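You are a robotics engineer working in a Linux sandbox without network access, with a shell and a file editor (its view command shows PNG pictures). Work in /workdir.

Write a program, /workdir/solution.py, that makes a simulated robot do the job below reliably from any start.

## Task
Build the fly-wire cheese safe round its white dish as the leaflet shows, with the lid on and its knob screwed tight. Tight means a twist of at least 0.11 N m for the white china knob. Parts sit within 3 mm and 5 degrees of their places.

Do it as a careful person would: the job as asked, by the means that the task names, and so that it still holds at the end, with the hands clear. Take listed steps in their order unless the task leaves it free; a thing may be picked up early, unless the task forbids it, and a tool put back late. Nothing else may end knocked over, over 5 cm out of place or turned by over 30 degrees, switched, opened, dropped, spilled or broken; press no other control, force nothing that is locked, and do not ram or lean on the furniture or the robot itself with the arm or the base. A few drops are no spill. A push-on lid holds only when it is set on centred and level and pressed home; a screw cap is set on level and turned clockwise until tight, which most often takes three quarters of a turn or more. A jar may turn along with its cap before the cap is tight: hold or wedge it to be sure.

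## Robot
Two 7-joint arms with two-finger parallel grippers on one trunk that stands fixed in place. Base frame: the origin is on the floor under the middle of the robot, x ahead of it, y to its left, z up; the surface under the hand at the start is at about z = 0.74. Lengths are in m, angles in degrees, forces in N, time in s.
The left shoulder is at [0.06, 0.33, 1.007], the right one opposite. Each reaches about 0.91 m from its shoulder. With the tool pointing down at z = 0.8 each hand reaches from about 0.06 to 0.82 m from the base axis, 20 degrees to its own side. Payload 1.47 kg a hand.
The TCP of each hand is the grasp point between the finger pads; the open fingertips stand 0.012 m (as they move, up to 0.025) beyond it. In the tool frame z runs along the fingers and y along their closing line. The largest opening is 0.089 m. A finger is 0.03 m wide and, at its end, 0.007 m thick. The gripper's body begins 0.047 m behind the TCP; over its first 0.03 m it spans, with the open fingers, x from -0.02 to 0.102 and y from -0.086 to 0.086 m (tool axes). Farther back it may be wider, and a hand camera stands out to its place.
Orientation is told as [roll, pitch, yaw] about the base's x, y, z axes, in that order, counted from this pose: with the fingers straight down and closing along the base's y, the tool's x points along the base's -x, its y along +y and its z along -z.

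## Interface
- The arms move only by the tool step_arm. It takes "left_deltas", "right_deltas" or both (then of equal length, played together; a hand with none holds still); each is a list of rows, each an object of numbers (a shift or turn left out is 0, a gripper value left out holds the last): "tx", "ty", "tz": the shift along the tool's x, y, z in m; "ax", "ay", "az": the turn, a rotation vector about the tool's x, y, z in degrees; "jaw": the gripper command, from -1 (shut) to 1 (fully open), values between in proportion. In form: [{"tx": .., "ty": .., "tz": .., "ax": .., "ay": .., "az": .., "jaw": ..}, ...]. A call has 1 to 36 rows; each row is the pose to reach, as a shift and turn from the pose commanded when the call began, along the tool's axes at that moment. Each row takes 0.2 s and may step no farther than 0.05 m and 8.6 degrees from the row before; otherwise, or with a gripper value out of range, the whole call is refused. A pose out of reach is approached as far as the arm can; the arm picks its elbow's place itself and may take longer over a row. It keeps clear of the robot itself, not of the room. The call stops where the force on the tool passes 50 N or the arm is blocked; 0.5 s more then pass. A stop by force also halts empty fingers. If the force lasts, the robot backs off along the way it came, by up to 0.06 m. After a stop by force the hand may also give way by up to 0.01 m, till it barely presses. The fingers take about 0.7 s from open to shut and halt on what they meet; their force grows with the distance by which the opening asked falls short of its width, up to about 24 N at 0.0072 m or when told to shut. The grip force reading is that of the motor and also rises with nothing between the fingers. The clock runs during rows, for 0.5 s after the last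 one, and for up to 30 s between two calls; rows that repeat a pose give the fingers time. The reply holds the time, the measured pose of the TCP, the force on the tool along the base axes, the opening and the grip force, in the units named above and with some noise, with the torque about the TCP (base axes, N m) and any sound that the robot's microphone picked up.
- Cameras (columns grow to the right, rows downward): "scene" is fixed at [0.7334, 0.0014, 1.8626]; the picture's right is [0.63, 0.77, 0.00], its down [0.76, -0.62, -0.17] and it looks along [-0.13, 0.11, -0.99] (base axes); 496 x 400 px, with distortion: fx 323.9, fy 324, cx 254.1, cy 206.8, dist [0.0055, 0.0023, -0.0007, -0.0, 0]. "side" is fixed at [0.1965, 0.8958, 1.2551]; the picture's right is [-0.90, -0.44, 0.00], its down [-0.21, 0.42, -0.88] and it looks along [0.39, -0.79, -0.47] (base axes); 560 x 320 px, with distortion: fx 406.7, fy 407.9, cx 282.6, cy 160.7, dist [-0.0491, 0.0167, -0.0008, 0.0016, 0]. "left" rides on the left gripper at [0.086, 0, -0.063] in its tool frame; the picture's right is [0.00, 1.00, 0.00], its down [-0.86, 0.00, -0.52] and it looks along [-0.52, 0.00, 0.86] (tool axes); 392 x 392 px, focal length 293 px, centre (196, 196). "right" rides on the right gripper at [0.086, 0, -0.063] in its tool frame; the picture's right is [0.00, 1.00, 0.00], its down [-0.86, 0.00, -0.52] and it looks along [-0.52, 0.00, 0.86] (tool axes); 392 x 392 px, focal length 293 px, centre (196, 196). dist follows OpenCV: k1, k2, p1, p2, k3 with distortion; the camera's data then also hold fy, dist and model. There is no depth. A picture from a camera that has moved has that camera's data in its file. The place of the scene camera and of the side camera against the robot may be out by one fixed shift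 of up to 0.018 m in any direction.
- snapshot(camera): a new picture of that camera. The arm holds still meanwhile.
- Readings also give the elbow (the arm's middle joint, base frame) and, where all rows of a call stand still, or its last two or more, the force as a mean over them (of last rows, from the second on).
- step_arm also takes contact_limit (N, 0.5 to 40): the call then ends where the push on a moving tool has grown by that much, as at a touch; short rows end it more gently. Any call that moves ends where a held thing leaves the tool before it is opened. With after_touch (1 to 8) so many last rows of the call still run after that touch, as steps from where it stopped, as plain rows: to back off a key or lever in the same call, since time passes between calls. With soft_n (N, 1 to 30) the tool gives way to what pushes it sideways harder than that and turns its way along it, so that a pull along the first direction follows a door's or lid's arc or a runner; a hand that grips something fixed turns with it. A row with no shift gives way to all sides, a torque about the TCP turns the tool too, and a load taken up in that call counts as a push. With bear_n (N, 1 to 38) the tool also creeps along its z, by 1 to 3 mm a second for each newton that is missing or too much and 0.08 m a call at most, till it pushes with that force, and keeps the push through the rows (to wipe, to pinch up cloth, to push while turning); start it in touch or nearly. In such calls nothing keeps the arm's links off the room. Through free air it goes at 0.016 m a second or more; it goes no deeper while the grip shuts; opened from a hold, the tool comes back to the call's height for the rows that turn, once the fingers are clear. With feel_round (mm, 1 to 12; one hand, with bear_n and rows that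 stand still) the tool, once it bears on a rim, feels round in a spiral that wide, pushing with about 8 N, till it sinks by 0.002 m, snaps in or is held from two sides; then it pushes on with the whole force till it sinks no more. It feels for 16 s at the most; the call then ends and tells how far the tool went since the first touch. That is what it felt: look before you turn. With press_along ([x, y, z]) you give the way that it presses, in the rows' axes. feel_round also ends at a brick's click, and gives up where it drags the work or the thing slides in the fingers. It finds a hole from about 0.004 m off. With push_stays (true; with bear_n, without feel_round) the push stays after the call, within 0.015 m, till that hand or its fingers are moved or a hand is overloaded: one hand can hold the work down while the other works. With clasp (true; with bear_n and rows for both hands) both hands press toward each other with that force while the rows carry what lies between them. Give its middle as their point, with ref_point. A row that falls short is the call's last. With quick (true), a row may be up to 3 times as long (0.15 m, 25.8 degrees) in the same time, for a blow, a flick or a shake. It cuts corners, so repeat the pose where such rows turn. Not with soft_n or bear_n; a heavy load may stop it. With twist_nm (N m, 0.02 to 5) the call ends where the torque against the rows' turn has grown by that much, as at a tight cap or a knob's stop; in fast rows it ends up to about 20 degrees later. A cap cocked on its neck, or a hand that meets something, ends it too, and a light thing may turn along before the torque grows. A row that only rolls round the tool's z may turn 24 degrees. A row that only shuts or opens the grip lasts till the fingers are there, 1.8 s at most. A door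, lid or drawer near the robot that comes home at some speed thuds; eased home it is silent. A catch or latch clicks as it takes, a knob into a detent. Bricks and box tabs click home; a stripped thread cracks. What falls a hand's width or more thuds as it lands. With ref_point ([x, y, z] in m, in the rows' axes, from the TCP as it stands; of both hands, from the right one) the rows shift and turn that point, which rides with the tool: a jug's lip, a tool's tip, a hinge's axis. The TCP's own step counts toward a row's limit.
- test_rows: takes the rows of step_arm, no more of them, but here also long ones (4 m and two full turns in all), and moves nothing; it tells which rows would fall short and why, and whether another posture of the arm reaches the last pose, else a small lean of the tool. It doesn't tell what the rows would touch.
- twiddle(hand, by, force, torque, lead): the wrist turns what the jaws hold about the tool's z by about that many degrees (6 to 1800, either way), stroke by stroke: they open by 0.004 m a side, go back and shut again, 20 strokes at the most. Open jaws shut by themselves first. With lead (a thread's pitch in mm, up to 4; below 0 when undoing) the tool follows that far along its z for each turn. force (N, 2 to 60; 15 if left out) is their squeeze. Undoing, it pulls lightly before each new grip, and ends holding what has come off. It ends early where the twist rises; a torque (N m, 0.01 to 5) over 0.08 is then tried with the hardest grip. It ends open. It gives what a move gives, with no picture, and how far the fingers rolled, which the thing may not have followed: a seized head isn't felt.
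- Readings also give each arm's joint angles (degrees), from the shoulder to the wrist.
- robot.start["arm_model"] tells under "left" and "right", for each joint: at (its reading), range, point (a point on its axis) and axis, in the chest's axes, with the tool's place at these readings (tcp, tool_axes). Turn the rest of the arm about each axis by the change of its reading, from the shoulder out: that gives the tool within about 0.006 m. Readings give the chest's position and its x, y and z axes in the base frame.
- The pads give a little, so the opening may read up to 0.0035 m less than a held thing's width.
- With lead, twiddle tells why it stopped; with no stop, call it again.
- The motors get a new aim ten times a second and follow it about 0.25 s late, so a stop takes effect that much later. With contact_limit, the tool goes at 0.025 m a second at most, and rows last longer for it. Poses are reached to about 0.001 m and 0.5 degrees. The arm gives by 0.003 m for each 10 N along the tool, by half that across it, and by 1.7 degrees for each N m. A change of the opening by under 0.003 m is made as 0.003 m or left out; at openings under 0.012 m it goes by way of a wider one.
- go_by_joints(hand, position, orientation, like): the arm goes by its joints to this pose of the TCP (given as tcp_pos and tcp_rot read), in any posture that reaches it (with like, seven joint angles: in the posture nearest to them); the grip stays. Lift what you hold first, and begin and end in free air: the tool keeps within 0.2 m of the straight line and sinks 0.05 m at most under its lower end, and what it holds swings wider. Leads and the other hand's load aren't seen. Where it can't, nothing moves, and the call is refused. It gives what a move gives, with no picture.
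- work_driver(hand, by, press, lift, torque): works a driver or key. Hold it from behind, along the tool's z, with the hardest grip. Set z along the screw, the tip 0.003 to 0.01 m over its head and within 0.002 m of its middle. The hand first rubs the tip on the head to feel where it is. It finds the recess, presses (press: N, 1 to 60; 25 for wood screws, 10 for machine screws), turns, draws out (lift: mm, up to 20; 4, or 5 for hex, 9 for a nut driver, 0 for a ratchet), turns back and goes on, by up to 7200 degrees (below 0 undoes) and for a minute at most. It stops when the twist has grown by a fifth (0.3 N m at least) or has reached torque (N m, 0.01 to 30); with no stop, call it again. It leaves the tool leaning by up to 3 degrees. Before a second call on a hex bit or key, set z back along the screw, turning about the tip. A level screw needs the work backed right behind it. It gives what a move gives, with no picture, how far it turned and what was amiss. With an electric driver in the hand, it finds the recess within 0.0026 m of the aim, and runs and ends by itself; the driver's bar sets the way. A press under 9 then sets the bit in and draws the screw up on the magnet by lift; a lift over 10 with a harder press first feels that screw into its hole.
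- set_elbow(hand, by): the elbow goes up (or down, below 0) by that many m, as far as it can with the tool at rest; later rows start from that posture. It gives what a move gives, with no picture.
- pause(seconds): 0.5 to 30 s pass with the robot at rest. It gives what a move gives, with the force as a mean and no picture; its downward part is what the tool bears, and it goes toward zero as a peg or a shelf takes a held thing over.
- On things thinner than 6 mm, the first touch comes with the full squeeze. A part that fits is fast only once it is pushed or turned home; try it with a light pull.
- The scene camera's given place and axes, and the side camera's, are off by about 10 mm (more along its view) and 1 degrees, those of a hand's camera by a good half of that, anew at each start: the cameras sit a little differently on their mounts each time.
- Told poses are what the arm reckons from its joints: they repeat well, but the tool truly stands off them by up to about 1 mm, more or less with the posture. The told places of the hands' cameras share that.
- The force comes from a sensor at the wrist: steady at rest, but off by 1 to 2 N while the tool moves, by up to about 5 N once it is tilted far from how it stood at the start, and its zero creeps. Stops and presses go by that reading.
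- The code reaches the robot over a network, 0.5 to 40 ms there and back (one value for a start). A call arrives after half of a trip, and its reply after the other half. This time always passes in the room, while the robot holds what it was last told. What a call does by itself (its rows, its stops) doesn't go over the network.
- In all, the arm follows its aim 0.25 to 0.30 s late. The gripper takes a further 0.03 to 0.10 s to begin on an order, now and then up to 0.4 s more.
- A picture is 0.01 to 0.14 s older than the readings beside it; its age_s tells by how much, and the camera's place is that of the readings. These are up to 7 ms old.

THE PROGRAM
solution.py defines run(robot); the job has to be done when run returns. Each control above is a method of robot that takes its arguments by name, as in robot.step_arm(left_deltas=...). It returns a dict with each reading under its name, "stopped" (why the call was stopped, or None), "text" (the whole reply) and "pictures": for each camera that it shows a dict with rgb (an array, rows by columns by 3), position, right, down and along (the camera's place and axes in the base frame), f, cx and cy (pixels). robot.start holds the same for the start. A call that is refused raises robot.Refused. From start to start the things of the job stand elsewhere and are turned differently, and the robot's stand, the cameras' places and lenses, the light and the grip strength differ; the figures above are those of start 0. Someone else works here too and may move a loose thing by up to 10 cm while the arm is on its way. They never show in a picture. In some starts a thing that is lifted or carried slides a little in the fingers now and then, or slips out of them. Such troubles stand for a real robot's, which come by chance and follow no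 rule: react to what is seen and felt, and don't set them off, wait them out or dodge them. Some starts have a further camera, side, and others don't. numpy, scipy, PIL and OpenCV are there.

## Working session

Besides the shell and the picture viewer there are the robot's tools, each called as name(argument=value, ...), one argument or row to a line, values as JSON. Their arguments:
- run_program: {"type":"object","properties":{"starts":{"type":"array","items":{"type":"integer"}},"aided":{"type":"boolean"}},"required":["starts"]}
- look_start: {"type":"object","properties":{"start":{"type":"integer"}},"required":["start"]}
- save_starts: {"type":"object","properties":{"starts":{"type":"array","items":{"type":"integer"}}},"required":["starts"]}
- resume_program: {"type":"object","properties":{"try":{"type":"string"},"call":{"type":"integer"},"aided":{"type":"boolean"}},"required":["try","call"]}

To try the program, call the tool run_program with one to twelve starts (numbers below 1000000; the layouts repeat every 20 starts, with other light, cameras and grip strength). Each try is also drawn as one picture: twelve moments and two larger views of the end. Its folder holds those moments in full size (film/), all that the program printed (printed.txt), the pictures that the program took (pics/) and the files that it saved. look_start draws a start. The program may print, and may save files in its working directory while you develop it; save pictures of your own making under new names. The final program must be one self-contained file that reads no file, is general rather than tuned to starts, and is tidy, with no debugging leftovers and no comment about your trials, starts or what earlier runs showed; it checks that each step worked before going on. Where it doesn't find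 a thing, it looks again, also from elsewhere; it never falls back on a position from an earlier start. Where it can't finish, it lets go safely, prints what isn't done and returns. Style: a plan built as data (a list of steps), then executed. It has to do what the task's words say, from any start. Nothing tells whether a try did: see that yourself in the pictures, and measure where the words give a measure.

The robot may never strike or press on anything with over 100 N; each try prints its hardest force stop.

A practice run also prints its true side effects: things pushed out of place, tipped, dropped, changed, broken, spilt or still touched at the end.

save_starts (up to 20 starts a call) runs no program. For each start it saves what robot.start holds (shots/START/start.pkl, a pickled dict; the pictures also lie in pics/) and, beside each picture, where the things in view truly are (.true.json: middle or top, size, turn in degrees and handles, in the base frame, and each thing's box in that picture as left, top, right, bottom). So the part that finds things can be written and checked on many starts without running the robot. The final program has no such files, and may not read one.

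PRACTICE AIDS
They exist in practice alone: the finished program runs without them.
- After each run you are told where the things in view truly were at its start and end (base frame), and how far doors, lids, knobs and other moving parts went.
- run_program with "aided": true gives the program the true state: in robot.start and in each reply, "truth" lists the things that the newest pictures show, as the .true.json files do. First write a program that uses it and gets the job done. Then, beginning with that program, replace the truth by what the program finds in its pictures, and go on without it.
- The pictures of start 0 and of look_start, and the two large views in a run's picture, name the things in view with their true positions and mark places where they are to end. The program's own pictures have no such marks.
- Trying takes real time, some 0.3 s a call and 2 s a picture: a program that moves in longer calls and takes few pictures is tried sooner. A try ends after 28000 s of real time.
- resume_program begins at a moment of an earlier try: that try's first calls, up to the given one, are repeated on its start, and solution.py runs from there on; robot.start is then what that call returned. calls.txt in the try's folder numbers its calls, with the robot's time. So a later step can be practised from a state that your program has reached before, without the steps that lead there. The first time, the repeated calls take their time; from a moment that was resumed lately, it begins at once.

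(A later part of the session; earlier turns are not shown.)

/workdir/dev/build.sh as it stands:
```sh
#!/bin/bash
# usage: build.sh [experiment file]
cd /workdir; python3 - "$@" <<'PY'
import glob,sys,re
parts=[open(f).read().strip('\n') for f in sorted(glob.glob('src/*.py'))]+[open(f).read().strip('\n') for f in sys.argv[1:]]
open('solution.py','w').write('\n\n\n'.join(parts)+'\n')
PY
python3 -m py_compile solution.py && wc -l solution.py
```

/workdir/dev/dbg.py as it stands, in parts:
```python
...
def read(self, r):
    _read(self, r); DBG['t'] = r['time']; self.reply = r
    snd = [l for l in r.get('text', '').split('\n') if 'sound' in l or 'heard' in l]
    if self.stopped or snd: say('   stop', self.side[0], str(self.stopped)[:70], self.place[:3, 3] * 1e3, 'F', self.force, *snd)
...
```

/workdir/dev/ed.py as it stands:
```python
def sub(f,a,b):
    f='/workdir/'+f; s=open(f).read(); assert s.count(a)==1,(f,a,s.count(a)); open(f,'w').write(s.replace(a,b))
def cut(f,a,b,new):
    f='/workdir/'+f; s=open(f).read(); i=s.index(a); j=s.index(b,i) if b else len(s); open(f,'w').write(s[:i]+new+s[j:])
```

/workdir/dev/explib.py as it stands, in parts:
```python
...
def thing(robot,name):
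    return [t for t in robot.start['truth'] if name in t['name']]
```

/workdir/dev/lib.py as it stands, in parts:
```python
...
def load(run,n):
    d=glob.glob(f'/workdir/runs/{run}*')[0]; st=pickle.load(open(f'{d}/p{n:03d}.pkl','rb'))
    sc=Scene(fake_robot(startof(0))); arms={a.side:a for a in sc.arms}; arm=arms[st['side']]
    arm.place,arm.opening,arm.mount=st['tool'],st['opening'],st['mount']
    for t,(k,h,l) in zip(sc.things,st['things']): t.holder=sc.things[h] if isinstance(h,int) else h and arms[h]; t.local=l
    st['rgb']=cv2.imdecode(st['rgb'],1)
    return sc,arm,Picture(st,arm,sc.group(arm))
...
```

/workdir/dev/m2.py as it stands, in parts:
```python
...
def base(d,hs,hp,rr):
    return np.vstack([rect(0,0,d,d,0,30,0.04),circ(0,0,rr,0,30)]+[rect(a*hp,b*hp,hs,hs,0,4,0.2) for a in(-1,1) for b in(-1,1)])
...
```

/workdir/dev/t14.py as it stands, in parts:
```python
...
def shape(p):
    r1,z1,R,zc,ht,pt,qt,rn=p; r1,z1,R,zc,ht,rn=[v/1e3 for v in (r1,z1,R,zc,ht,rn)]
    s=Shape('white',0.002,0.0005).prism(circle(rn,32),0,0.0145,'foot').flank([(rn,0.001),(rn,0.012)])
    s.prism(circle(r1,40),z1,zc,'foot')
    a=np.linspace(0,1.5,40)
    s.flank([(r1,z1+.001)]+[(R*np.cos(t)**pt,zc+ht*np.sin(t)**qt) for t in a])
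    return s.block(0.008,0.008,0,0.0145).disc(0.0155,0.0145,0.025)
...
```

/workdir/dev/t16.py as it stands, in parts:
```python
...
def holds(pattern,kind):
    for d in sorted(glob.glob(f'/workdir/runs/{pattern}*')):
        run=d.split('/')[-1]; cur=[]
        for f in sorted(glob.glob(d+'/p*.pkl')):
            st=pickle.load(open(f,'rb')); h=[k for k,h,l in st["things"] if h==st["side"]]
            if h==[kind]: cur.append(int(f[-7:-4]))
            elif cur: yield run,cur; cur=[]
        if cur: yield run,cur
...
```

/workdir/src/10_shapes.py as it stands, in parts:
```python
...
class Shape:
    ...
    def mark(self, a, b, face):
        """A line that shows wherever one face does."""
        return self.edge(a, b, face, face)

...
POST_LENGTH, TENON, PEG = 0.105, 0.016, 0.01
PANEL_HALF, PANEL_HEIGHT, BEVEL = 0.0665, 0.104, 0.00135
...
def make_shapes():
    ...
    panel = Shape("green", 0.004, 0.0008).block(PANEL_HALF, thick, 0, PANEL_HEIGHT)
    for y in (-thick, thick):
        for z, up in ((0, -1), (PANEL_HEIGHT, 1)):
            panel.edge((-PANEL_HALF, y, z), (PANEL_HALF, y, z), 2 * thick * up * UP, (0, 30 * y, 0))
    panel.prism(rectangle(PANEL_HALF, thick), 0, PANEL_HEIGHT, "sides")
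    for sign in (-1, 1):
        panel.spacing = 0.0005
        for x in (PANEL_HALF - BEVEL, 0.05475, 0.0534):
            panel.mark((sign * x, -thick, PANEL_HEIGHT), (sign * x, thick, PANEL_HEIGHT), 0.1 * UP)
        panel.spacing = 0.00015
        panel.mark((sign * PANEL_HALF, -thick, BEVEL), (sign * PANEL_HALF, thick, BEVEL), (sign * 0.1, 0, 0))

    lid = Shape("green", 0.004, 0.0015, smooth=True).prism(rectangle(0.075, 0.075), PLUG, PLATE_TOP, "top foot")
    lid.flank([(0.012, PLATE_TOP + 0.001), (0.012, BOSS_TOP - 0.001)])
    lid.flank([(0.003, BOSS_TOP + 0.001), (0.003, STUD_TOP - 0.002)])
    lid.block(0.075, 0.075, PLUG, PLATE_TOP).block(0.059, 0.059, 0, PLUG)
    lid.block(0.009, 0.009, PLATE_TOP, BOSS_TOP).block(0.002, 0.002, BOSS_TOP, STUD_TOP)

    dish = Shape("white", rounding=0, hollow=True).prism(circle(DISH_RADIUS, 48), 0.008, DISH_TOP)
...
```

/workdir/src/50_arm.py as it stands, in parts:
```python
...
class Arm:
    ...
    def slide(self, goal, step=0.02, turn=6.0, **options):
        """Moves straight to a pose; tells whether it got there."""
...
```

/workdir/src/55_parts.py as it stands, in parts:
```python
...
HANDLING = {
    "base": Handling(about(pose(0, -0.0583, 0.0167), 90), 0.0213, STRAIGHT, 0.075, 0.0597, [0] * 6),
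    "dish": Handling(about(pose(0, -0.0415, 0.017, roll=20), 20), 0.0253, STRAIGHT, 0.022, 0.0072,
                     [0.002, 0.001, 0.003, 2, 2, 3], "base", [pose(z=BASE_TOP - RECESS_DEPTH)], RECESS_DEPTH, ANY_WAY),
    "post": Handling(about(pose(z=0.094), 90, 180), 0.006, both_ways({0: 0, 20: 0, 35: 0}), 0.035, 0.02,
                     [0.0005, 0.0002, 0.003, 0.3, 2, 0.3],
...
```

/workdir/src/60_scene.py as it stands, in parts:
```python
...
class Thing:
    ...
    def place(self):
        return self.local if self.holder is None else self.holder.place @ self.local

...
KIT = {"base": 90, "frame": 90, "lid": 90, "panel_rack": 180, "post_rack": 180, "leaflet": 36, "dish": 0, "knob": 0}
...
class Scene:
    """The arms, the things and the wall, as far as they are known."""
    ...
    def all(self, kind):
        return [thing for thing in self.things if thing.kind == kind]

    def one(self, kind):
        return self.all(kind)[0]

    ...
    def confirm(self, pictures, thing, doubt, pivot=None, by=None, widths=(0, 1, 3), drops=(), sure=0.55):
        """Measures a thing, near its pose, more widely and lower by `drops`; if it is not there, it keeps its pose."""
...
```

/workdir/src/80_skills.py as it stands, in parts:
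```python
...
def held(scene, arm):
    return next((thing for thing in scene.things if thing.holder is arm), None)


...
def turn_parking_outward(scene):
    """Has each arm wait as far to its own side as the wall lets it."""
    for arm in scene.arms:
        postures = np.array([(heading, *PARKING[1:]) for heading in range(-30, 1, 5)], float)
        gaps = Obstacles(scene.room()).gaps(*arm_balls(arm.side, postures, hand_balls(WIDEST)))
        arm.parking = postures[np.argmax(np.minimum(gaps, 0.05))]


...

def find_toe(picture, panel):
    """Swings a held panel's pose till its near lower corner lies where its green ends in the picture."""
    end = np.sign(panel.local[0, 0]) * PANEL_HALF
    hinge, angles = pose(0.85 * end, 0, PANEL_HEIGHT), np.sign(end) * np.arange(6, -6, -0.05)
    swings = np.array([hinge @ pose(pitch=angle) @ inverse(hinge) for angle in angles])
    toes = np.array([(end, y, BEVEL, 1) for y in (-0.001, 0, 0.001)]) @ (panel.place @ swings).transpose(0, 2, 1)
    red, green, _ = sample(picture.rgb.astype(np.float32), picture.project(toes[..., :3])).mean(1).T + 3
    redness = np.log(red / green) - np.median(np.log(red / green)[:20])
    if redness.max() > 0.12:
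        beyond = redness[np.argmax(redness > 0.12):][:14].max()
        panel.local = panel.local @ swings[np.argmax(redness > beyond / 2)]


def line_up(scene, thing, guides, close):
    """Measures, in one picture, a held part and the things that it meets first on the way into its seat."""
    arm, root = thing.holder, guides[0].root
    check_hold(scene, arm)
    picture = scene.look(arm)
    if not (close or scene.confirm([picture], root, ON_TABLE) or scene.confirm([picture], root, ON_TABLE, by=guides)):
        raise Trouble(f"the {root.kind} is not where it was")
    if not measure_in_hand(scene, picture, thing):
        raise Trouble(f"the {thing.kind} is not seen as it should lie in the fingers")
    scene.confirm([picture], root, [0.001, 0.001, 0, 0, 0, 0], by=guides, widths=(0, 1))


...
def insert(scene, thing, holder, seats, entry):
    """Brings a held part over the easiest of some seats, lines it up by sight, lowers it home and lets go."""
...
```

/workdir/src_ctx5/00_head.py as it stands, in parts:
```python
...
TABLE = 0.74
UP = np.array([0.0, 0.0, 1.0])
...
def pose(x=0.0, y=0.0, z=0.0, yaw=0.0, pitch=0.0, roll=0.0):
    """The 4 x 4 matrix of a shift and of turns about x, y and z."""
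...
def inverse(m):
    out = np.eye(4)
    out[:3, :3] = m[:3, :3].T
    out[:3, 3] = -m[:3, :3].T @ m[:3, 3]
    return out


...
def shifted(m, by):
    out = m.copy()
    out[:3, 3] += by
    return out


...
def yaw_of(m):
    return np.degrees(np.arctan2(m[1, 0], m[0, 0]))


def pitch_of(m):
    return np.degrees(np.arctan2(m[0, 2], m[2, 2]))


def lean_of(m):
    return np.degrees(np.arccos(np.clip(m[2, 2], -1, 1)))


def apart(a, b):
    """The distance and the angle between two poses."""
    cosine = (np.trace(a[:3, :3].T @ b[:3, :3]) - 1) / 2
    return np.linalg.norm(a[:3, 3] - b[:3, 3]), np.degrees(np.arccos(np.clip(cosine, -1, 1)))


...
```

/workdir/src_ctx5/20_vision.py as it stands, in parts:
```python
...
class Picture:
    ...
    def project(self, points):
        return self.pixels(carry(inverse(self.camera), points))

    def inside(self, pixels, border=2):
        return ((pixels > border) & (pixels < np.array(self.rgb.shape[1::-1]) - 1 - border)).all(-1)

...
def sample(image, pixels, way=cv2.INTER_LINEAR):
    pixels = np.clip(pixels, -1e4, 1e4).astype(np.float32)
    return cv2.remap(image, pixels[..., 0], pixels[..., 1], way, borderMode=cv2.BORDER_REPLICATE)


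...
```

View /workdir/pics/a.png

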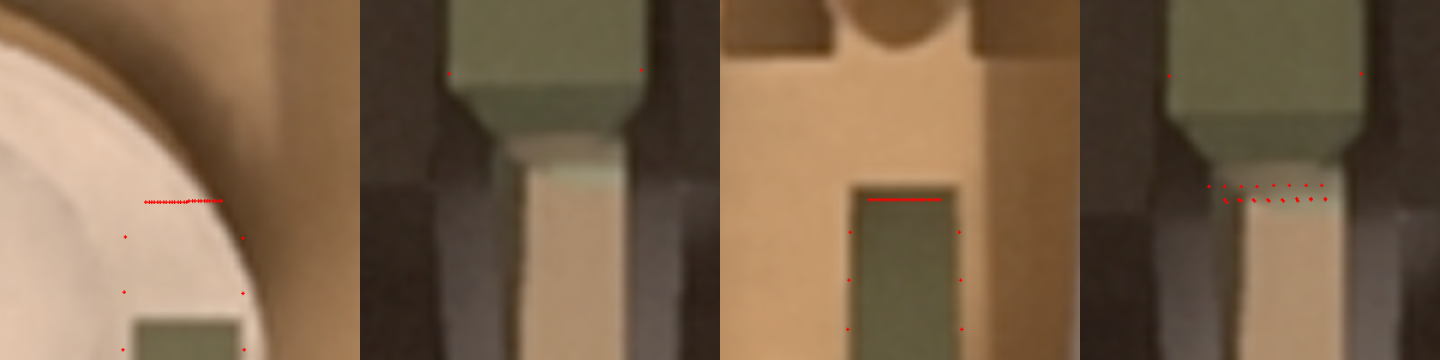

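```bash
cd /workdir/dev && cat t16.py | head -30; head -20 explib.py; cat t17.py | head -40
```

```text
from lib import *
import re
def holds(pattern,kind):
    for d in sorted(glob.glob(f'/workdir/runs/{pattern}*')):
        run=d.split('/')[-1]; cur=[]
        for f in sorted(glob.glob(d+'/p*.pkl')):
            st=pickle.load(open(f,'rb')); h=[k for k,h,l in st["things"] if h==st["side"]]
            if h==[kind]: cur.append(int(f[-7:-4]))
            elif cur: yield run,cur; cur=[]
        if cur: yield run,cur
def strip(pic,place,sg):
    s=np.arange(-12,104,.25)/1e3; t=np.r_[np.arange(0,25,.25),np.arange(115,145,.25)]/1e3; y=np.arange(-5,5,.4)/1e3
    s=np.r_[s[:100],s[-60:]]
    P=np.concatenate([np.stack(np.broadcast_arrays(sg*PANEL_HALF,y[:,None],s),-1),np.stack(np.broadcast_arrays(sg*(PANEL_HALF-t),y[:,None],PANEL_HEIGHT),-1)],1)
    im=sample((255*(pic.rgb[:,:,::-1]/255.)**.7).astype(np.uint8),pic.project(carry(place,P)),cv2.INTER_CUBIC).copy()
    for c in (48+5.6,160-5.6,160+4*12.4,260+4*(133-115)): im[:5,int(c)]=(0,0,255); im[-5:,int(c)]=(0,0,255)
    im[:,100]=0; im[:,260]=0
    return im
if __name__=='__main__':
    rows=[]
    for run,ns in holds('020','panel'):
        sc,arm,pic=load(run,ns[0]); nom=held(sc,arm).local; tilt=180-lean_of(nom); sg=np.sign(nom[0,0])
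        if tilt<5 and len(rows)%4: continue
        r=[]
        for n in ns[:3]:
            sc,arm,pic=load(run,n); r.append(strip(pic,arm.place@nom,sg)); r.append(np.zeros((25,8,3),np.uint8))
        lab=np.zeros((25,130,3),np.uint8); cv2.putText(lab,f"{run[-2:]}:{ns[0]} t{tilt:.0f} n{len(ns)}",(2,18),0,.5,(255,255,255)); rows.append(np.pad(np.hstack([lab]+r),((0,3),(0,0),(0,0))))
    im=np.vstack(rows); cv2.imwrite('/workdir/pics/a.png',cv2.resize(im,None,fx=1.25,fy=1.25,interpolation=cv2.INTER_NEAREST))
import numpy as np, cv2, pickle, time
from scipy.spatial.transform import Rotation as Rot
np.set_printoptions(precision=4,suppress=True,linewidth=160)
R0=np.diag([-1.,1.,-1.])
def rpy(r,p,y): return Rot.from_euler('xyz',[r,p,y],degrees=True).as_matrix()@R0
def torpy(R): return Rot.from_matrix(R@R0).as_euler('xyz',degrees=True)
def Rz(a): a=np.radians(a); c,s=np.cos(a),np.sin(a); return np.array([[c,-s,0],[s,c,0],[0,0,1.]])
def Ry(a): a=np.radians(a); c,s=np.cos(a),np.sin(a); return np.array([[c,0,s],[0,1,0],[-s,0,c]])
def SH(side): return np.array([0.06,0.33 if side=='left' else -0.33,1.007])
def fk(side,q):
    s=-1 if side=='left' else 1
    R=Rz(s*q[0])@Ry(q[1]); p=SH(side)+R@[0,0,.293]; R=R@Rz(s*q[2]); e=p+R@[.0525,0,0]; R=R@Ry(q[3])
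    w=e+R@[-.0775,0,.3425]; R=R@Rz(s*q[4])@Ry(q[5]); f=w+R@[-.076,0,.097]; R=R@Rz(s*q[6])
    return f+R@[0,0,.15],R@np.diag([-1.,-1,1]),e,w
def ik(side,p,R):
    s=-1 if side=='left' else 1
    S=SH(side); z=R[:,2]; o=np.array(p)-0.247*z-S
    a=np.array([o[0],o[1],0.]); a/=np.linalg.norm(a)
    l1=np.hypot(.293,.0525); l2=np.hypot(.0775,.3425)
    for i in range(12):
from t16 import *
import lib
def green_end(pic,a,b):
    A,B=pic.project(np.array([a,b])); u=unit(B-A); s=np.arange(-14,14,.25); n=u[::-1]*(-1,1)
    c=np.mean([sample(pic.rgb.astype(np.float32),(B+s[:,None]*u+k*n)[None])[0] for k in(-2,-1,0,1,2)],0); g=np.log((c[:,0]+3)/(c[:,1]+3))
    g0=np.median(g[:12]); far=np.flatnonzero(g>g0+0.12)
    if not len(far): return np.nan
    g1=g[min(far[0]+8,len(g)-1)]; return s[np.argmax(g>(g0+g1)/2)]
def key(pic,th):
    if th.kind=='panel':
        sg=np.sign(th.local[0,0]); a,b=carry(th.place,[[sg*PANEL_HALF,0,.02],[sg*PANEL_HALF,0,.00135]])
    elif th.kind=='lid':
        c=carry(inverse(th.place),pic.camera[:3,3]); i=np.argmax(np.abs(c[:2])); p=np.array([0,0,.0085]); p[i]=np.sign(c[i])*.0747; p[1-i]=np.clip(c[1-i]*.6,-.05,.05)
        if abs(c[i])<.075: p[2]=.0135
        q=p.copy(); q[i]*=.9; a,b=carry(th.place,[q,p])
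    else: return 0
    return green_end(pic,a,b)*np.linalg.norm(b-pic.camera[:3,3])/.293
def replay(run,ns,kick=None,upto=3,show=None):
    out=[]; nom=local=held(*load(run,ns[0])[:2]).local
    for n in ns[(run<'021'):upto]:
        sc,arm,pic=load(run,n); th=held(sc,arm)
        th.local=local; P=pose(z=HANDLING[th.kind].depth,pitch=pitch_of(-nom))
        if kick is not None and not out: th.local=P@pose(*kick)@inverse(P)@local
        ok=measure_in_hand(sc,pic,th); local=th.local
        f=sc.measure([pic],th,[1e-5,0,0,0,0,0],search=False); th.local=local
        D=inverse(P)@local@inverse(nom)@P
        out.append((ok,f.support,np.r_[D[:3,3]*1e3,Rotation.from_matrix(D[:3,:3]).as_rotvec(degrees=True)],key(pic,th),local))
        if show is not None: pic.load={th:th.place}; show.append(overlay(sc,pic,[th],S=2))
    return out
if __name__=='__main__':
    kind=sys.argv[1]; R=[]
    for pat in sys.argv[2:]:
        for run,ns in holds(pat,kind):
            if len(ns)<3: continue
            o=replay(run,ns)[:2]; R.append([*o[1][2],o[0][3],o[1][3],o[1][1]]); v=o[1][2]
            if not(o[0][0] and o[1][0]) or not abs(o[1][3])<.6 or abs(v[0])>1.5 or abs(v[2])>2.5 or abs(v[4])>1.2 or np.abs(v-o[0][2]).max()>1:
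                print(run[:3],run[-2:],ns[0],*[f"{s:.2f}[{v[0]:.1f} {v[2]:.1f} p{v[4]:.1f} r{v[3]:.1f}] k{k:.1f} |" for ok,s,v,k,_ in o])
    R=np.array(R); print(kind,len(R),'mean',np.nanmean(R,0).round(2),'sd',np.nanstd(R,0).round(2))
```

```bash
cd /workdir/dev && cat > q1.py <<'E'
from t16 import *
D=[]
for pat in ('018','019','020','021'):
  for run,ns in holds(pat,'panel'):
    if len(ns)<2+(run<'020'): continue
    nom=held(*load(run,ns[0])[:2]).local; row=[]
    for n in ns[(run<'020'):][:2]:
        sc,arm,pic=load(run,n); panel=held(sc,arm); panel.local=nom
        if not row: sc.confirm([pic],panel,[0,0.0002,0,0.2,0,0.2],pose(z=.01,pitch=pitch_of(-nom)),sure=0.1); nom=panel.local
        end=np.sign(panel.local[0,0])*PANEL_HALF
        hinge,angles=pose(0.85*end,0,PANEL_HEIGHT),np.sign(end)*np.arange(8,-8,-0.05)
        swings=np.array([hinge@pose(pitch=a)@inverse(hinge) for a in angles])
        px=pic.project((np.array([(end,y,BEVEL,1) for y in np.arange(-6,6.1,.5)*1e-3])@(panel.place@swings).transpose(0,2,1))[...,:3])
        row.append(dict(run=run,n=n,tilt=180-lean_of(nom),rgb=sample(pic.rgb.astype(np.float32),px,cv2.INTER_CUBIC),col=sample(pic.colours,px,cv2.INTER_CUBIC),grain=pic.grain,step=np.linalg.norm(px[161,12]-px[160,12]),inside=pic.inside(px[:,12])))
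    D.append(row)
pickle.dump(D,open('/tmp/toes.pkl','wb')); print(len(D),np.percentile([r[0]['step'] for r in D],[0,50,100]),np.percentile([r[0]['grain'] for r in D],[0,50,100]))
E
python3 q1.py; cat > q2.py <<'E'
import pickle,numpy as np,cv2,sys
D=pickle.load(open('/tmp/toes.pkl','rb'))
def old(d):
    r,g,b=d['rgb'][:,10:15].mean(1).T+3; x=np.log(r/g); x-=np.median(x[40:60]); x[:40]=0
    if x.max()<.12: return -1
    return np.argmax(x>x[np.argmax(x>.12):][:14].max()/2)
def new(d):
    c=d['rgb'][:,10:15].mean(1)+3; t=np.log(c/c[:,1:2]); u=np.linalg.norm(t-np.median(t[40:60],0),axis=1); u[:40]=0
    s=np.linalg.norm(np.gradient(d['col'][:,10:15].mean(1),axis=0),axis=1)/d['step']/d['grain']; s[:40]=0
    s=cv2.GaussianBlur(s[None],(0,0),2)[0]
    hit=(u>float(sys.argv[1]))|(s>float(sys.argv[2]))
    if not hit.any(): return -1
    first=np.argmax(hit); i=np.arange(len(s))
    return np.argmax(s*np.exp(-((i-first-float(sys.argv[3]))/float(sys.argv[4]))**2))
rows=[]; E=[]
for a,b in D:
    o=[old(a),old(b)]; n=[new(a),new(b)]; E.append((o[1]-o[0],n[1]-n[0],n[1]-o[1]))
    if abs(n[1]-n[0])>4 or abs(n[1]-o[1])>7:
        ims=[]
        for d,p,q in zip((a,b),o,n):
            im=(255*(np.clip(d['rgb'],0,255).transpose(1,0,2)[:,:,::-1]/255)**.7).astype(np.uint8).copy(); im=cv2.resize(im,None,fx=2,fy=1.4); im[:8,2*p]=(0,0,255); im[-10:,2*q]=(255,0,0); ims.append(np.pad(im,((0,3),(0,6),(0,0))))
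        lab=np.zeros((ims[0].shape[0],150,3),np.uint8); cv2.putText(lab,f"{a['run'][:3]}_{a['run'][-2:]}:{a['n']} t{a['tilt']:.0f}",(2,18),0,.5,(255,255,255)); rows.append(np.hstack([lab]+ims))
E=np.array(E)*0.09; print(len(E),'median abs',np.median(np.abs(E),0),'p90',np.percentile(np.abs(E),90,axis=0),'n>0.6mm',(np.abs(E)>.6).sum(0),'mean new-old',np.median(E[:,2]),len(rows))
cv2.imwrite('/workdir/pics/a.png',np.vstack(rows[:28]))
E
python3 q2.py 0.1 5 4 10
```

```text
123 [0.1603 0.1868 0.3307] [1.     1.0046 1.6777]
123 median abs [0.36 0.18 0.09] p90 [3.96  5.508 0.522] n>0.6mm [43 46 10] mean new-old 0.0 50
```

View /workdir/pics/a.png

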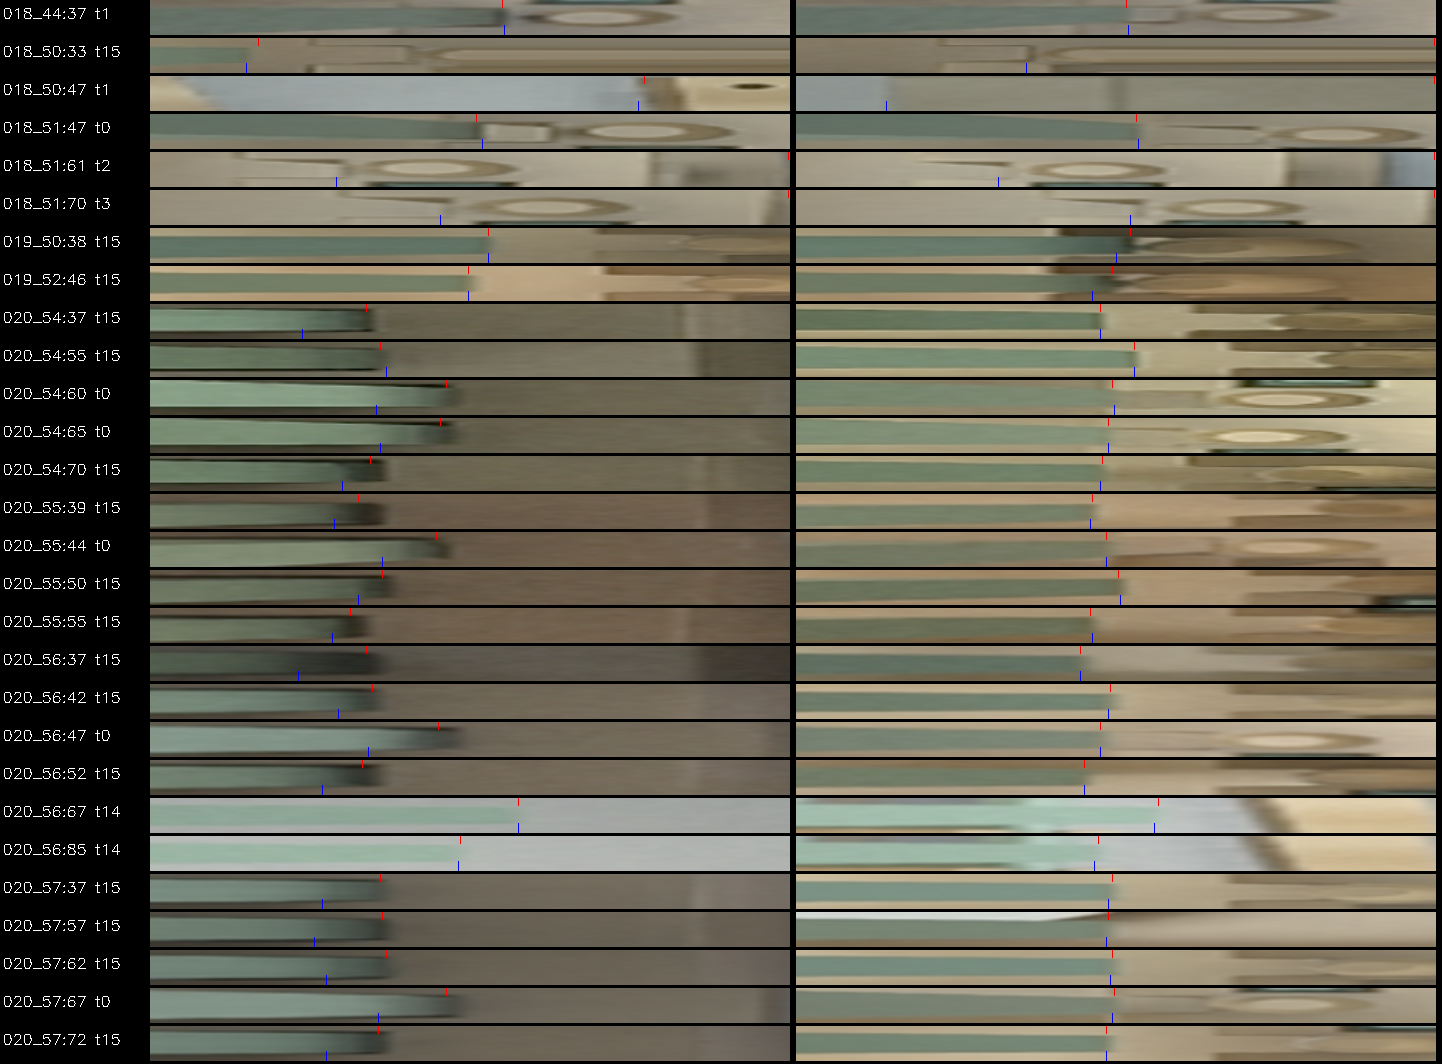

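```bash
cd /workdir/dev && sed -i "s/(run<'020')/(run<'021')/g" q1.py && python3 q1.py && python3 q2.py 0.1 5 4 10
```

```text
122 [0.1603 0.1867 0.3307] [1.     1.016  1.7313]
122 median abs [0.18 0.09 0.18] p90 [0.621 0.801 0.711] n>0.6mm [13 14 14] mean new-old 0.09 24
```

View /workdir/pics/a.png

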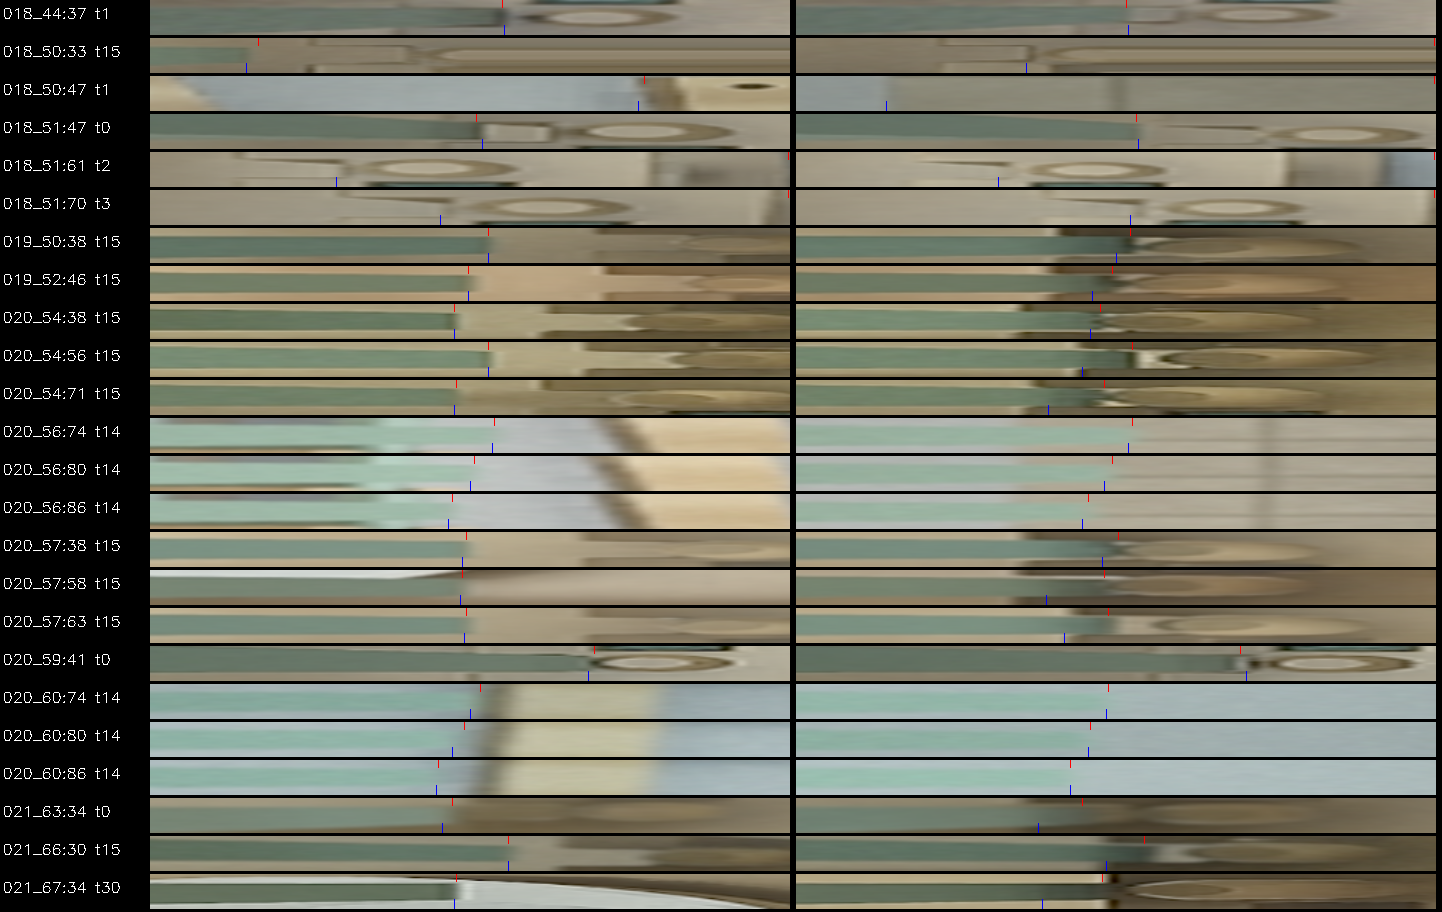

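```bash
cd /workdir/dev && python3 - <<'E'
s=open('q2.py').read()
i=s.index('def new(d):'); j=s.index('rows=[]')
s=s[:i]+'''def new(d):
    c=d['rgb'][:,10:15].mean(1)+3; t=np.log(c/c[:,1:2]); t=t-np.median(t[40:60],0); u=np.hypot(t[:,0],float(sys.argv[2])*t[:,2]); u[:40]=0
    if u.max()<float(sys.argv[1]): return -1
    half=np.argmax(u>u[np.argmax(u>float(sys.argv[1])):][:14].max()/2)
    s=np.gradient(d['col'][:,10:15,0].mean(1))/d['step']/d['grain']; i=np.arange(len(s))
    s=s*np.exp(-((i-half-2)/float(sys.argv[4]))**2)
    return np.argmax(s) if s.max()>float(sys.argv[3]) else half
D=[r for r in D if r[0]['run'] not in('018_start50','018_start51') and not (r[0]['run'] in ('020_start56','020_start60') and r[0]['n']>65)]
'''+s[j:]
s=s.replace("abs(n[1]-o[1])>7","abs(n[1]-o[1])>7 or abs(n[0]-o[0])>7").replace("print(len(E),","print(sys.argv[1:],len(E),")
open('q2.py','w').write(s)
E
for a in "0.12 0 99 10" "0.12 1 99 10" "0.12 0.6 99 10" "0.1 0.6 3 10" "0.12 0.6 3 14" "0.12 0.6 6 10" "0.12 0.6 3 7" "0.12 0.6 3 10"; do python3 q2.py $a; done
```

```text
['0.12', '0', '99', '10'] 107 median abs [0.18 0.18 0.  ] p90 [0.45 0.45 0.  ] n>0.6mm [6 6 0] mean new-old 0.0 16
['0.12', '1', '99', '10'] 107 median abs [0.18 0.27 0.09] p90 [0.45 0.54 0.09] n>0.6mm [6 7 0] mean new-old 0.0 24
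['0.12', '0.6', '99', '10'] 107 median abs [0.18 0.18 0.  ] p90 [0.45  0.486 0.09 ] n>0.6mm [6 8 0] mean new-old 0.0 19
['0.1', '0.6', '3', '10'] 107 median abs [0.18 0.09 0.27] p90 [0.45 0.45 0.45] n>0.6mm [6 6 1] mean new-old 0.18 14
['0.12', '0.6', '3', '14'] 107 median abs [0.18 0.09 0.27] p90 [0.45  0.45  0.486] n>0.6mm [6 6 7] mean new-old 0.27 15
['0.12', '0.6', '6', '10'] 107 median abs [0.18 0.09 0.18] p90 [0.45 0.45 0.45] n>0.6mm [6 5 0] mean new-old 0.18 12
['0.12', '0.6', '3', '7'] 107 median abs [0.18 0.09 0.18] p90 [0.45 0.45 0.36] n>0.6mm [6 3 1] mean new-old 0.18 12
['0.12', '0.6', '3', '10'] 107 median abs [0.18 0.09 0.27] p90 [0.45 0.45 0.45] n>0.6mm [6 6 1] mean new-old 0.27 14
```

View /workdir/pics/a.png

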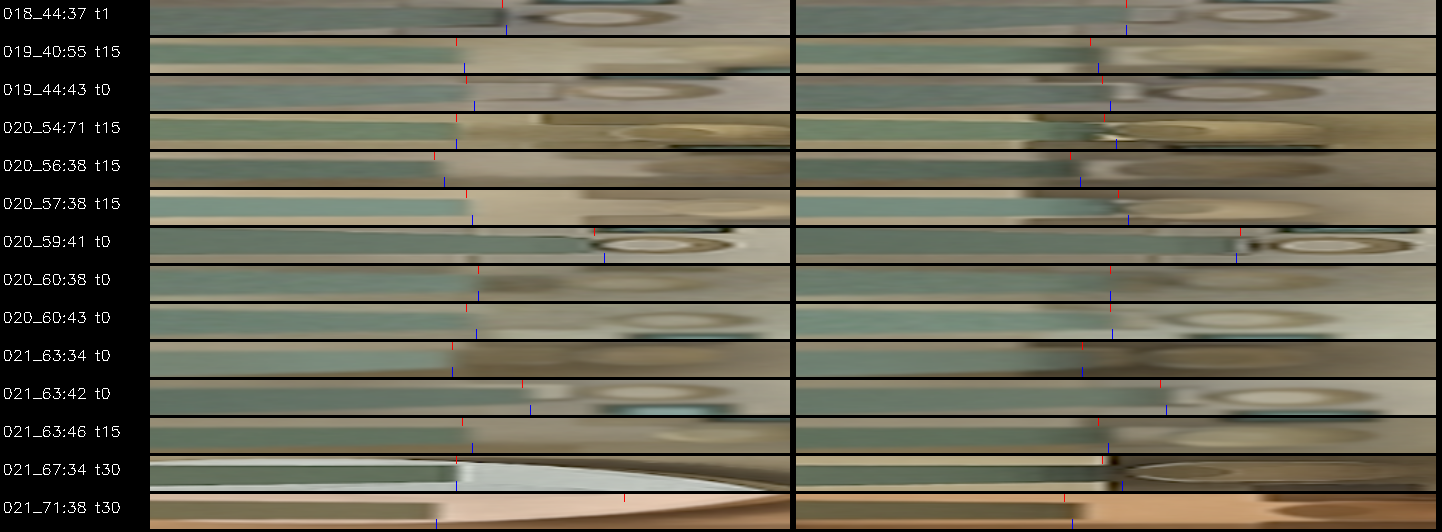

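```bash
cd /workdir && python3 - <<'E'
import sys; sys.path.insert(0,'dev')
from ed import *
cut('src/80_skills.py','def find_toe','def line_up(','''def find_toe(picture, panel):
    """Swings a held panel's pose till its near lower corner lies where its green ends in the picture."""
    end = np.sign(panel.local[0, 0]) * PANEL_HALF
    hinge, angles = pose(0.85 * end, 0, PANEL_HEIGHT), np.sign(end) * np.arange(6, -6, -0.05)
    swings = np.array([hinge @ pose(pitch=angle) @ inverse(hinge) for angle in angles])
    toes = np.array([(end, y, BEVEL, 1) for y in (-0.001, 0, 0.001)]) @ (panel.place @ swings).transpose(0, 2, 1)
    pixels = picture.project(toes[..., :3])
    colours = sample(picture.rgb.astype(np.float32), pixels, cv2.INTER_CUBIC).mean(1).clip(0) + 3
    tint = np.log(colours / colours[:, 1:2]) * (1, 0, 0.6)
    unlike = np.linalg.norm(tint - np.median(tint[:20], axis=0), axis=1)
    if unlike.max() > 0.11:
        border = np.argmax(unlike > unlike[np.argmax(unlike > 0.11):][:14].max() / 2)
        rise = np.gradient(sample(picture.colours, pixels, cv2.INTER_CUBIC)[..., 0].mean(1))
        rise *= np.exp(-((np.arange(len(rise)) - border - 2) / 7) ** 2)
        panel.local = panel.local @ swings[rise.argmax() if rise.max() > 0.55 * picture.grain else border]


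''')
sub('src/10_shapes.py','''        panel.spacing = 0.00015
''','''        x, z = sign * PANEL_HALF, PANEL_HEIGHT - BEVEL
        panel.spacing = 0.00015
        panel.mark((x, -thick, z), (x, thick, z), (sign * 0.1, 0, -0.25))
''')
sub('src/10_shapes.py','panel.mark((sign * PANEL_HALF, -thick, BEVEL), (sign * PANEL_HALF, thick, BEVEL), (sign * 0.1, 0, 0))','panel.mark((x, -thick, BEVEL), (x, thick, BEVEL), (sign * 0.1, 0, 0))')
sub('src/10_shapes.py','(sign * x, thick, PANEL_HEIGHT), 0.1 * UP)','(sign * x, thick, PANEL_HEIGHT), (-sign * 0.025, 0, 0.1))')
E
cat > dev/restore.py <<'E'
def restore(robot, run, n):
    """The scene as it was at picture n of a run."""
    import glob
    d = glob.glob(f'/workdir/runs/{run}*')[0]; sc = Scene(robot); arms = {a.side: a for a in sc.arms}
    for k in range(7, n + 1):
        st = pickle.load(open(f'{d}/p{k:03d}.pkl', 'rb')); arms[st['side']].mount = st['mount']
    for t, (k, h, l) in zip(sc.things, st['things']):
        t.holder = sc.things[h] if isinstance(h, int) else h and arms[h]; t.local = l
        how = HANDLING.get(t.kind)
        if how and isinstance(t.holder, Thing) and t.holder.kind == how.holder:
            t.seat = int(np.argmin([apart(s, l)[0] for s in how.seats]))
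        if t.kind in KIT: sc.homes[t] = pose(*t.place[:2, 3], TABLE, yaw_of(t.place))
    S = pickle.load(open('/workdir/dev/scenes.pkl', 'rb'))[int(d.split('start')[-1]) % 20]
    for k, p in S['places'].items(): sc.homes[sc.one(k)] = p
    sc.table, sc.wall, sc.calibrated = S['table'], S['wall'], True; turn_parking_outward(sc)
    return sc
E
cat > dev/expI.py <<'E'
def run(robot):
    sc = restore(robot, RUN, PIC); arm = next(a for a in sc.arms if held(sc, a)); thing = held(sc, arm); base = sc.one('base')
    how = HANDLING['panel']; local = min([s @ u for s in how.seats for u in how.turns], key=lambda s: apart(base.place @ s, thing.place)[0] + apart(base.place @ s, thing.place)[1] / 100)
    guides = [post for post in sc.all("post") if np.linalg.norm((post.local - local)[:2, 3]) < 0.11]
    near = np.sign(thing.local[0, 0])
    def over(h, dx=0, dy=0, yaw=0): return shifted(base.place @ local @ pose(near * dx * 1e-3, dy * 1e-3, 0, yaw), (POST_LENGTH + h) * UP) @ inverse(thing.local)
    line_up(sc, thing, guides, False)
    for off in [(0, 0), (1.2, 0), (-1.2, 0), (0, 1.2), (0, -1.2), (0, 0, 1), (-2, 0), (2, 0), (0, 2.2), (-3, 0), (3, 0), (0, -1.5, 1.5), (0, 0)]:
        arm.slide(over(0.02), 0.015); arm.slide(over(0.005), 0.005, contact_limit=5); before = thing.local
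        line_up(sc, thing, guides, True); print('   change', p6(inverse(before) @ thing.local))
        arm.slide(over(0.003, *off)); f0, t0 = arm.force, arm.torque; R = (base.place @ local)[:3, :3] * (near, near, 1); out = []
        for h in (-0.004, -0.008):
            ok = arm.slide(shifted(arm.aim, (h - (thing.place[2, 3] - 0.762 - POST_LENGTH)) * UP), 0.002, contact_limit=3)
            out += [ok, f"{(thing.place[2, 3] - 0.762 - POST_LENGTH) * 1e3:.1f}", (arm.force - f0) @ R, ((arm.torque - t0) @ R * 1e3).astype(int)]
            if not ok: break
        print(off, *out)
        arm.slide(shifted(arm.aim, 0.025 * UP), 0.006)
E
grep -n -A3 "take panel" runs/021_start69/log.txt | head -5 | cut -c1-90; grep -E "snapshot" runs/021_start69/calls.txt | sed -n '36,40p';  grep -E "snapshot" runs/021_start71/calls.txt | sed -n '38p'; grep -n -A1 "take panel" runs/021_start80/log.txt | cut -c1-60 | head -12;
```

```text
213:268   take panel left tilt 15 w=5.5 at [609.6 146.3] q=[ 11.  27.   0. 103.  19.  51. 
214-289    p32 base 0.96/454 [-0.9 -0.2 -0.1] 1.0 1.0 1.0 0.9 0.9
215-289    p32 panel@hand 0.77/149 [ 0.  -0.9 -0.   0.1 -0. ]
216-289    p32 panel@hand 0.77/147 [ 0.  -1.  -0.   0.1 -0. ]
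--
205 318.6 s snapshot
213 332.8 s snapshot
217 336.7 s snapshot
224 349.5 s snapshot
227 352.3 s snapshot
204 310.7 s snapshot
185:238   take panel left tilt 0 w=5.6 at [651.3 235.9] q=[ 
186-248    p30 base 0.95/679 [-0.2  0.1 -0. ] 1.0 1.0 1.0 0.
--
215:279   take panel left tilt 0 w=5.6 at [694.1 253. ] q=[ 
216-287    p34 base 0.94/611 [ 0.3  0.1 -0.1] 1.0 0.9 0.9 0.
--
249:316   take panel left tilt 0 w=5.6 at [736.8 269.9] q=[ 
250-323    p38 base 0.92/647 [ 0.1 -0.2  0. ] 0.9 0.9 0.9 0.
--
268:351   take panel left tilt 15 w=5.6 at [779.6 287.1] q=[
269-357    p42 base 0.86/586 [ 0.1  0.2 -0. ] 1.0 0.9 0.9 1.
```

```bash
cd /workdir && grep snapshot runs/021_start69/calls.txt | sed -n '32p'; grep snapshot runs/021_start80/calls.txt | sed -n '30p'; cat > dev/exp.sh <<'E'
#!/bin/bash
# exp.sh experiment run pic
cd /workdir; echo "RUN, PIC = '$2', $3" > /tmp/cfg.py; dev/build.sh dev/dbg.py dev/restore.py /tmp/cfg.py dev/$1.py; grep snapshot runs/$2/calls.txt | sed -n "$3p"
E
chmod +x dev/exp.sh; dev/exp.sh expI 021_start71 38
```

```text
186 288.6 s snapshot
166 248.5 s snapshot
1684 solution.py
204 310.7 s snapshot
```

resume_program(
  try="021_start71",
  call=204,
)

```text
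start 71: the program ran to its end; ended at 412 s after 101 calls; force stops 0; side effects: cs panel0 is still touched; picture: runs/023_start71/film.png
truly, at the start (base frame, m): oak safe base middle [0.63, -0.006, 0.751], turned -90.0 degrees; grooved corner post middle [0.533, 0.346, 0.811], turned -87.0 degrees; fly-wire panel middle [0.682, 0.222, 0.798], turned -107.0 degrees; grooved corner post middle [0.535, 0.292, 0.811], turned 3.0 degrees; fly-wire panel middle [0.726, 0.209, 0.798], turned -107.0 degrees; grooved corner post middle [0.538, 0.238, 0.811], turned -87.0 degrees; fly-wire panel middle [0.771, 0.195, 0.798], turned -107.0 degrees; grooved corner post middle [0.541, 0.184, 0.811], turned -177.0 degrees; fly-wire panel middle [0.815, 0.182, 0.798], turned -107.0 degrees; white cheese dish middle [0.756, 0.438, 0.754], turned 40.0 degrees; square top frame middle [0.539, -0.223, 0.747], turned -88.0 degrees; green safe lid middle [0.772, -0.236, 0.759], turned 15.0 degrees; white china knob middle [0.5, -0.078, 0.754], turned 117.0 degrees; post rack middle [0.537, 0.265, 0.751], turned -87.0 degrees; panel rack middle [0.749, 0.202, 0.75], turned -107.0 degrees
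truly, at the end (base frame, m): oak safe base middle [0.63, -0.006, 0.751], turned -90.0 degrees; grooved corner post middle [0.703, -0.077, 0.811], turned 90.0 degrees; fly-wire panel middle [0.703, -0.005, 0.935], turned 90.0 degrees; grooved corner post middle [0.702, 0.067, 0.811], turned -180.0 degrees; fly-wire panel middle [0.702, 0.244, 0.798], turned -128.0 degrees; grooved corner post middle [0.559, -0.078, 0.811], turned 0.0 degrees; fly-wire panel middle [0.739, 0.216, 0.798], turned -128.0 degrees; grooved corner post middle [0.558, 0.066, 0.811], turned -90.0 degrees; fly-wire panel middle [0.775, 0.188, 0.798], turned -128.0 degrees; white cheese dish middle [0.631, -0.005, 0.77], turned 11.0 degrees; square top frame middle [0.539, -0.223, 0.747], turned -88.0 degrees; green safe lid middle [0.772, -0.236, 0.759], turned 15.0 degrees; white china knob middle [0.5, -0.078, 0.754], turned 117.0 degrees; living room light switch middle [0.6, -0.537, 1.15], slid to -0.0 (shut 0.0, open 0.003); panel rack middle [0.72, 0.23, 0.75], turned -128.0 degrees; cheese safe leaflet middle [0.999, 0.003, 0.873], turned -90.0 degrees
truly, parts that move: living room light switch slides from 0 (shut) to 3 (open) mm: -0 at the start, -0 to -0 on the way, -0 at the end
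   change [ 0.6 -0.  -0.  -0.  -0.2 -0. ]
(0, 0) True -3.8 [ 0.1 -0.1  0.1] [10  9  0] True -8.2 [-0.1 -0.2  0.4] [ 29 -30   0]
   change [ 0.1 -0.  -0.1 -0.   0.1  0. ]
(1.2, 0) True -3.0 [-0.2  0.  -0.4] [  0   9 -10] True -7.5 [-0.2  0.1  0. ] [  0 -29   0]
   change [-0.1 -0.  -0.  -0.   0.1  0. ]
(-1.2, 0) True -3.2 [-0.3 -0.3 -0.5] [ 39 -10 -30] True -8.7 [ 0.   0.2 -0.2] [-19   0  10]
   change [ 0.  0. -0. -0.  0.  0.]
(0, 1.2) True -3.9 [-0.1 -0.2 -0.2] [ 30   9 -20] True -8.1 [-0.1 -0.2 -0.3] [ 50  19 -40]
   change [-0.1 -0.  -0.  -0.   0.1  0. ]
(0, -1.2) True -4.6 [ 0.3 -0.3 -0.6] [ 20  89 -20] True -7.7 [-0.  -0.4 -0.1] [ 30  19 -20]
   change [ 0.  0. -0.  0. -0.  0.]
(0, 0, 1) True -3.4 [0.  0.2 0. ] [-29  20  19] True -8.0 [-0.2  0.3 -0.2] [-29  10  30]
   change [ 0.5  0.   0.2 -0.  -0.2  0. ]
(-2, 0) True -3.4 [-0.6  0.  -0.1] [  0 -79   0] True -8.6 [-0.6  0.1 -0.2] [-20 -69  10]
   change [-0.5 -0.  -0.3 -0.   0.3  0. ]
(2, 0) False 0.5 [-0.7  0.3  0.8] [-40 -39  30]
   change [ 0.  0.  0.  0. -0.  0.]
(0, 2.2) False 1.0 [ 0.3 -0.2  1.1] [ 20  19 -10]
   change [-0.1 -0.  -0.1 -0.   0.1 -0. ]
(-3, 0) False 1.3 [-0.2  0.4  1.4] [-19  70   9]
   change [ 0.1 -0.   0.  -0.  -0.  -0. ]
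(3, 0) False 0.6 [0.  0.1 1.3] [-30 -29   0]
   change [-0.1 -0.  -0.   0.   0.1  0. ]
(0, -1.5, 1.5) False 0.4 [-0.3  0.5  0.6] [-50 -49  40]
   change [-0.  -0.1 -0.  -0.   0.   0. ]
(0, 0) True -4.7 [0.3 0.1 0.3] [10  9  0] True -7.5 [ 0.2 -0.   0.2] [20  9  0]
```

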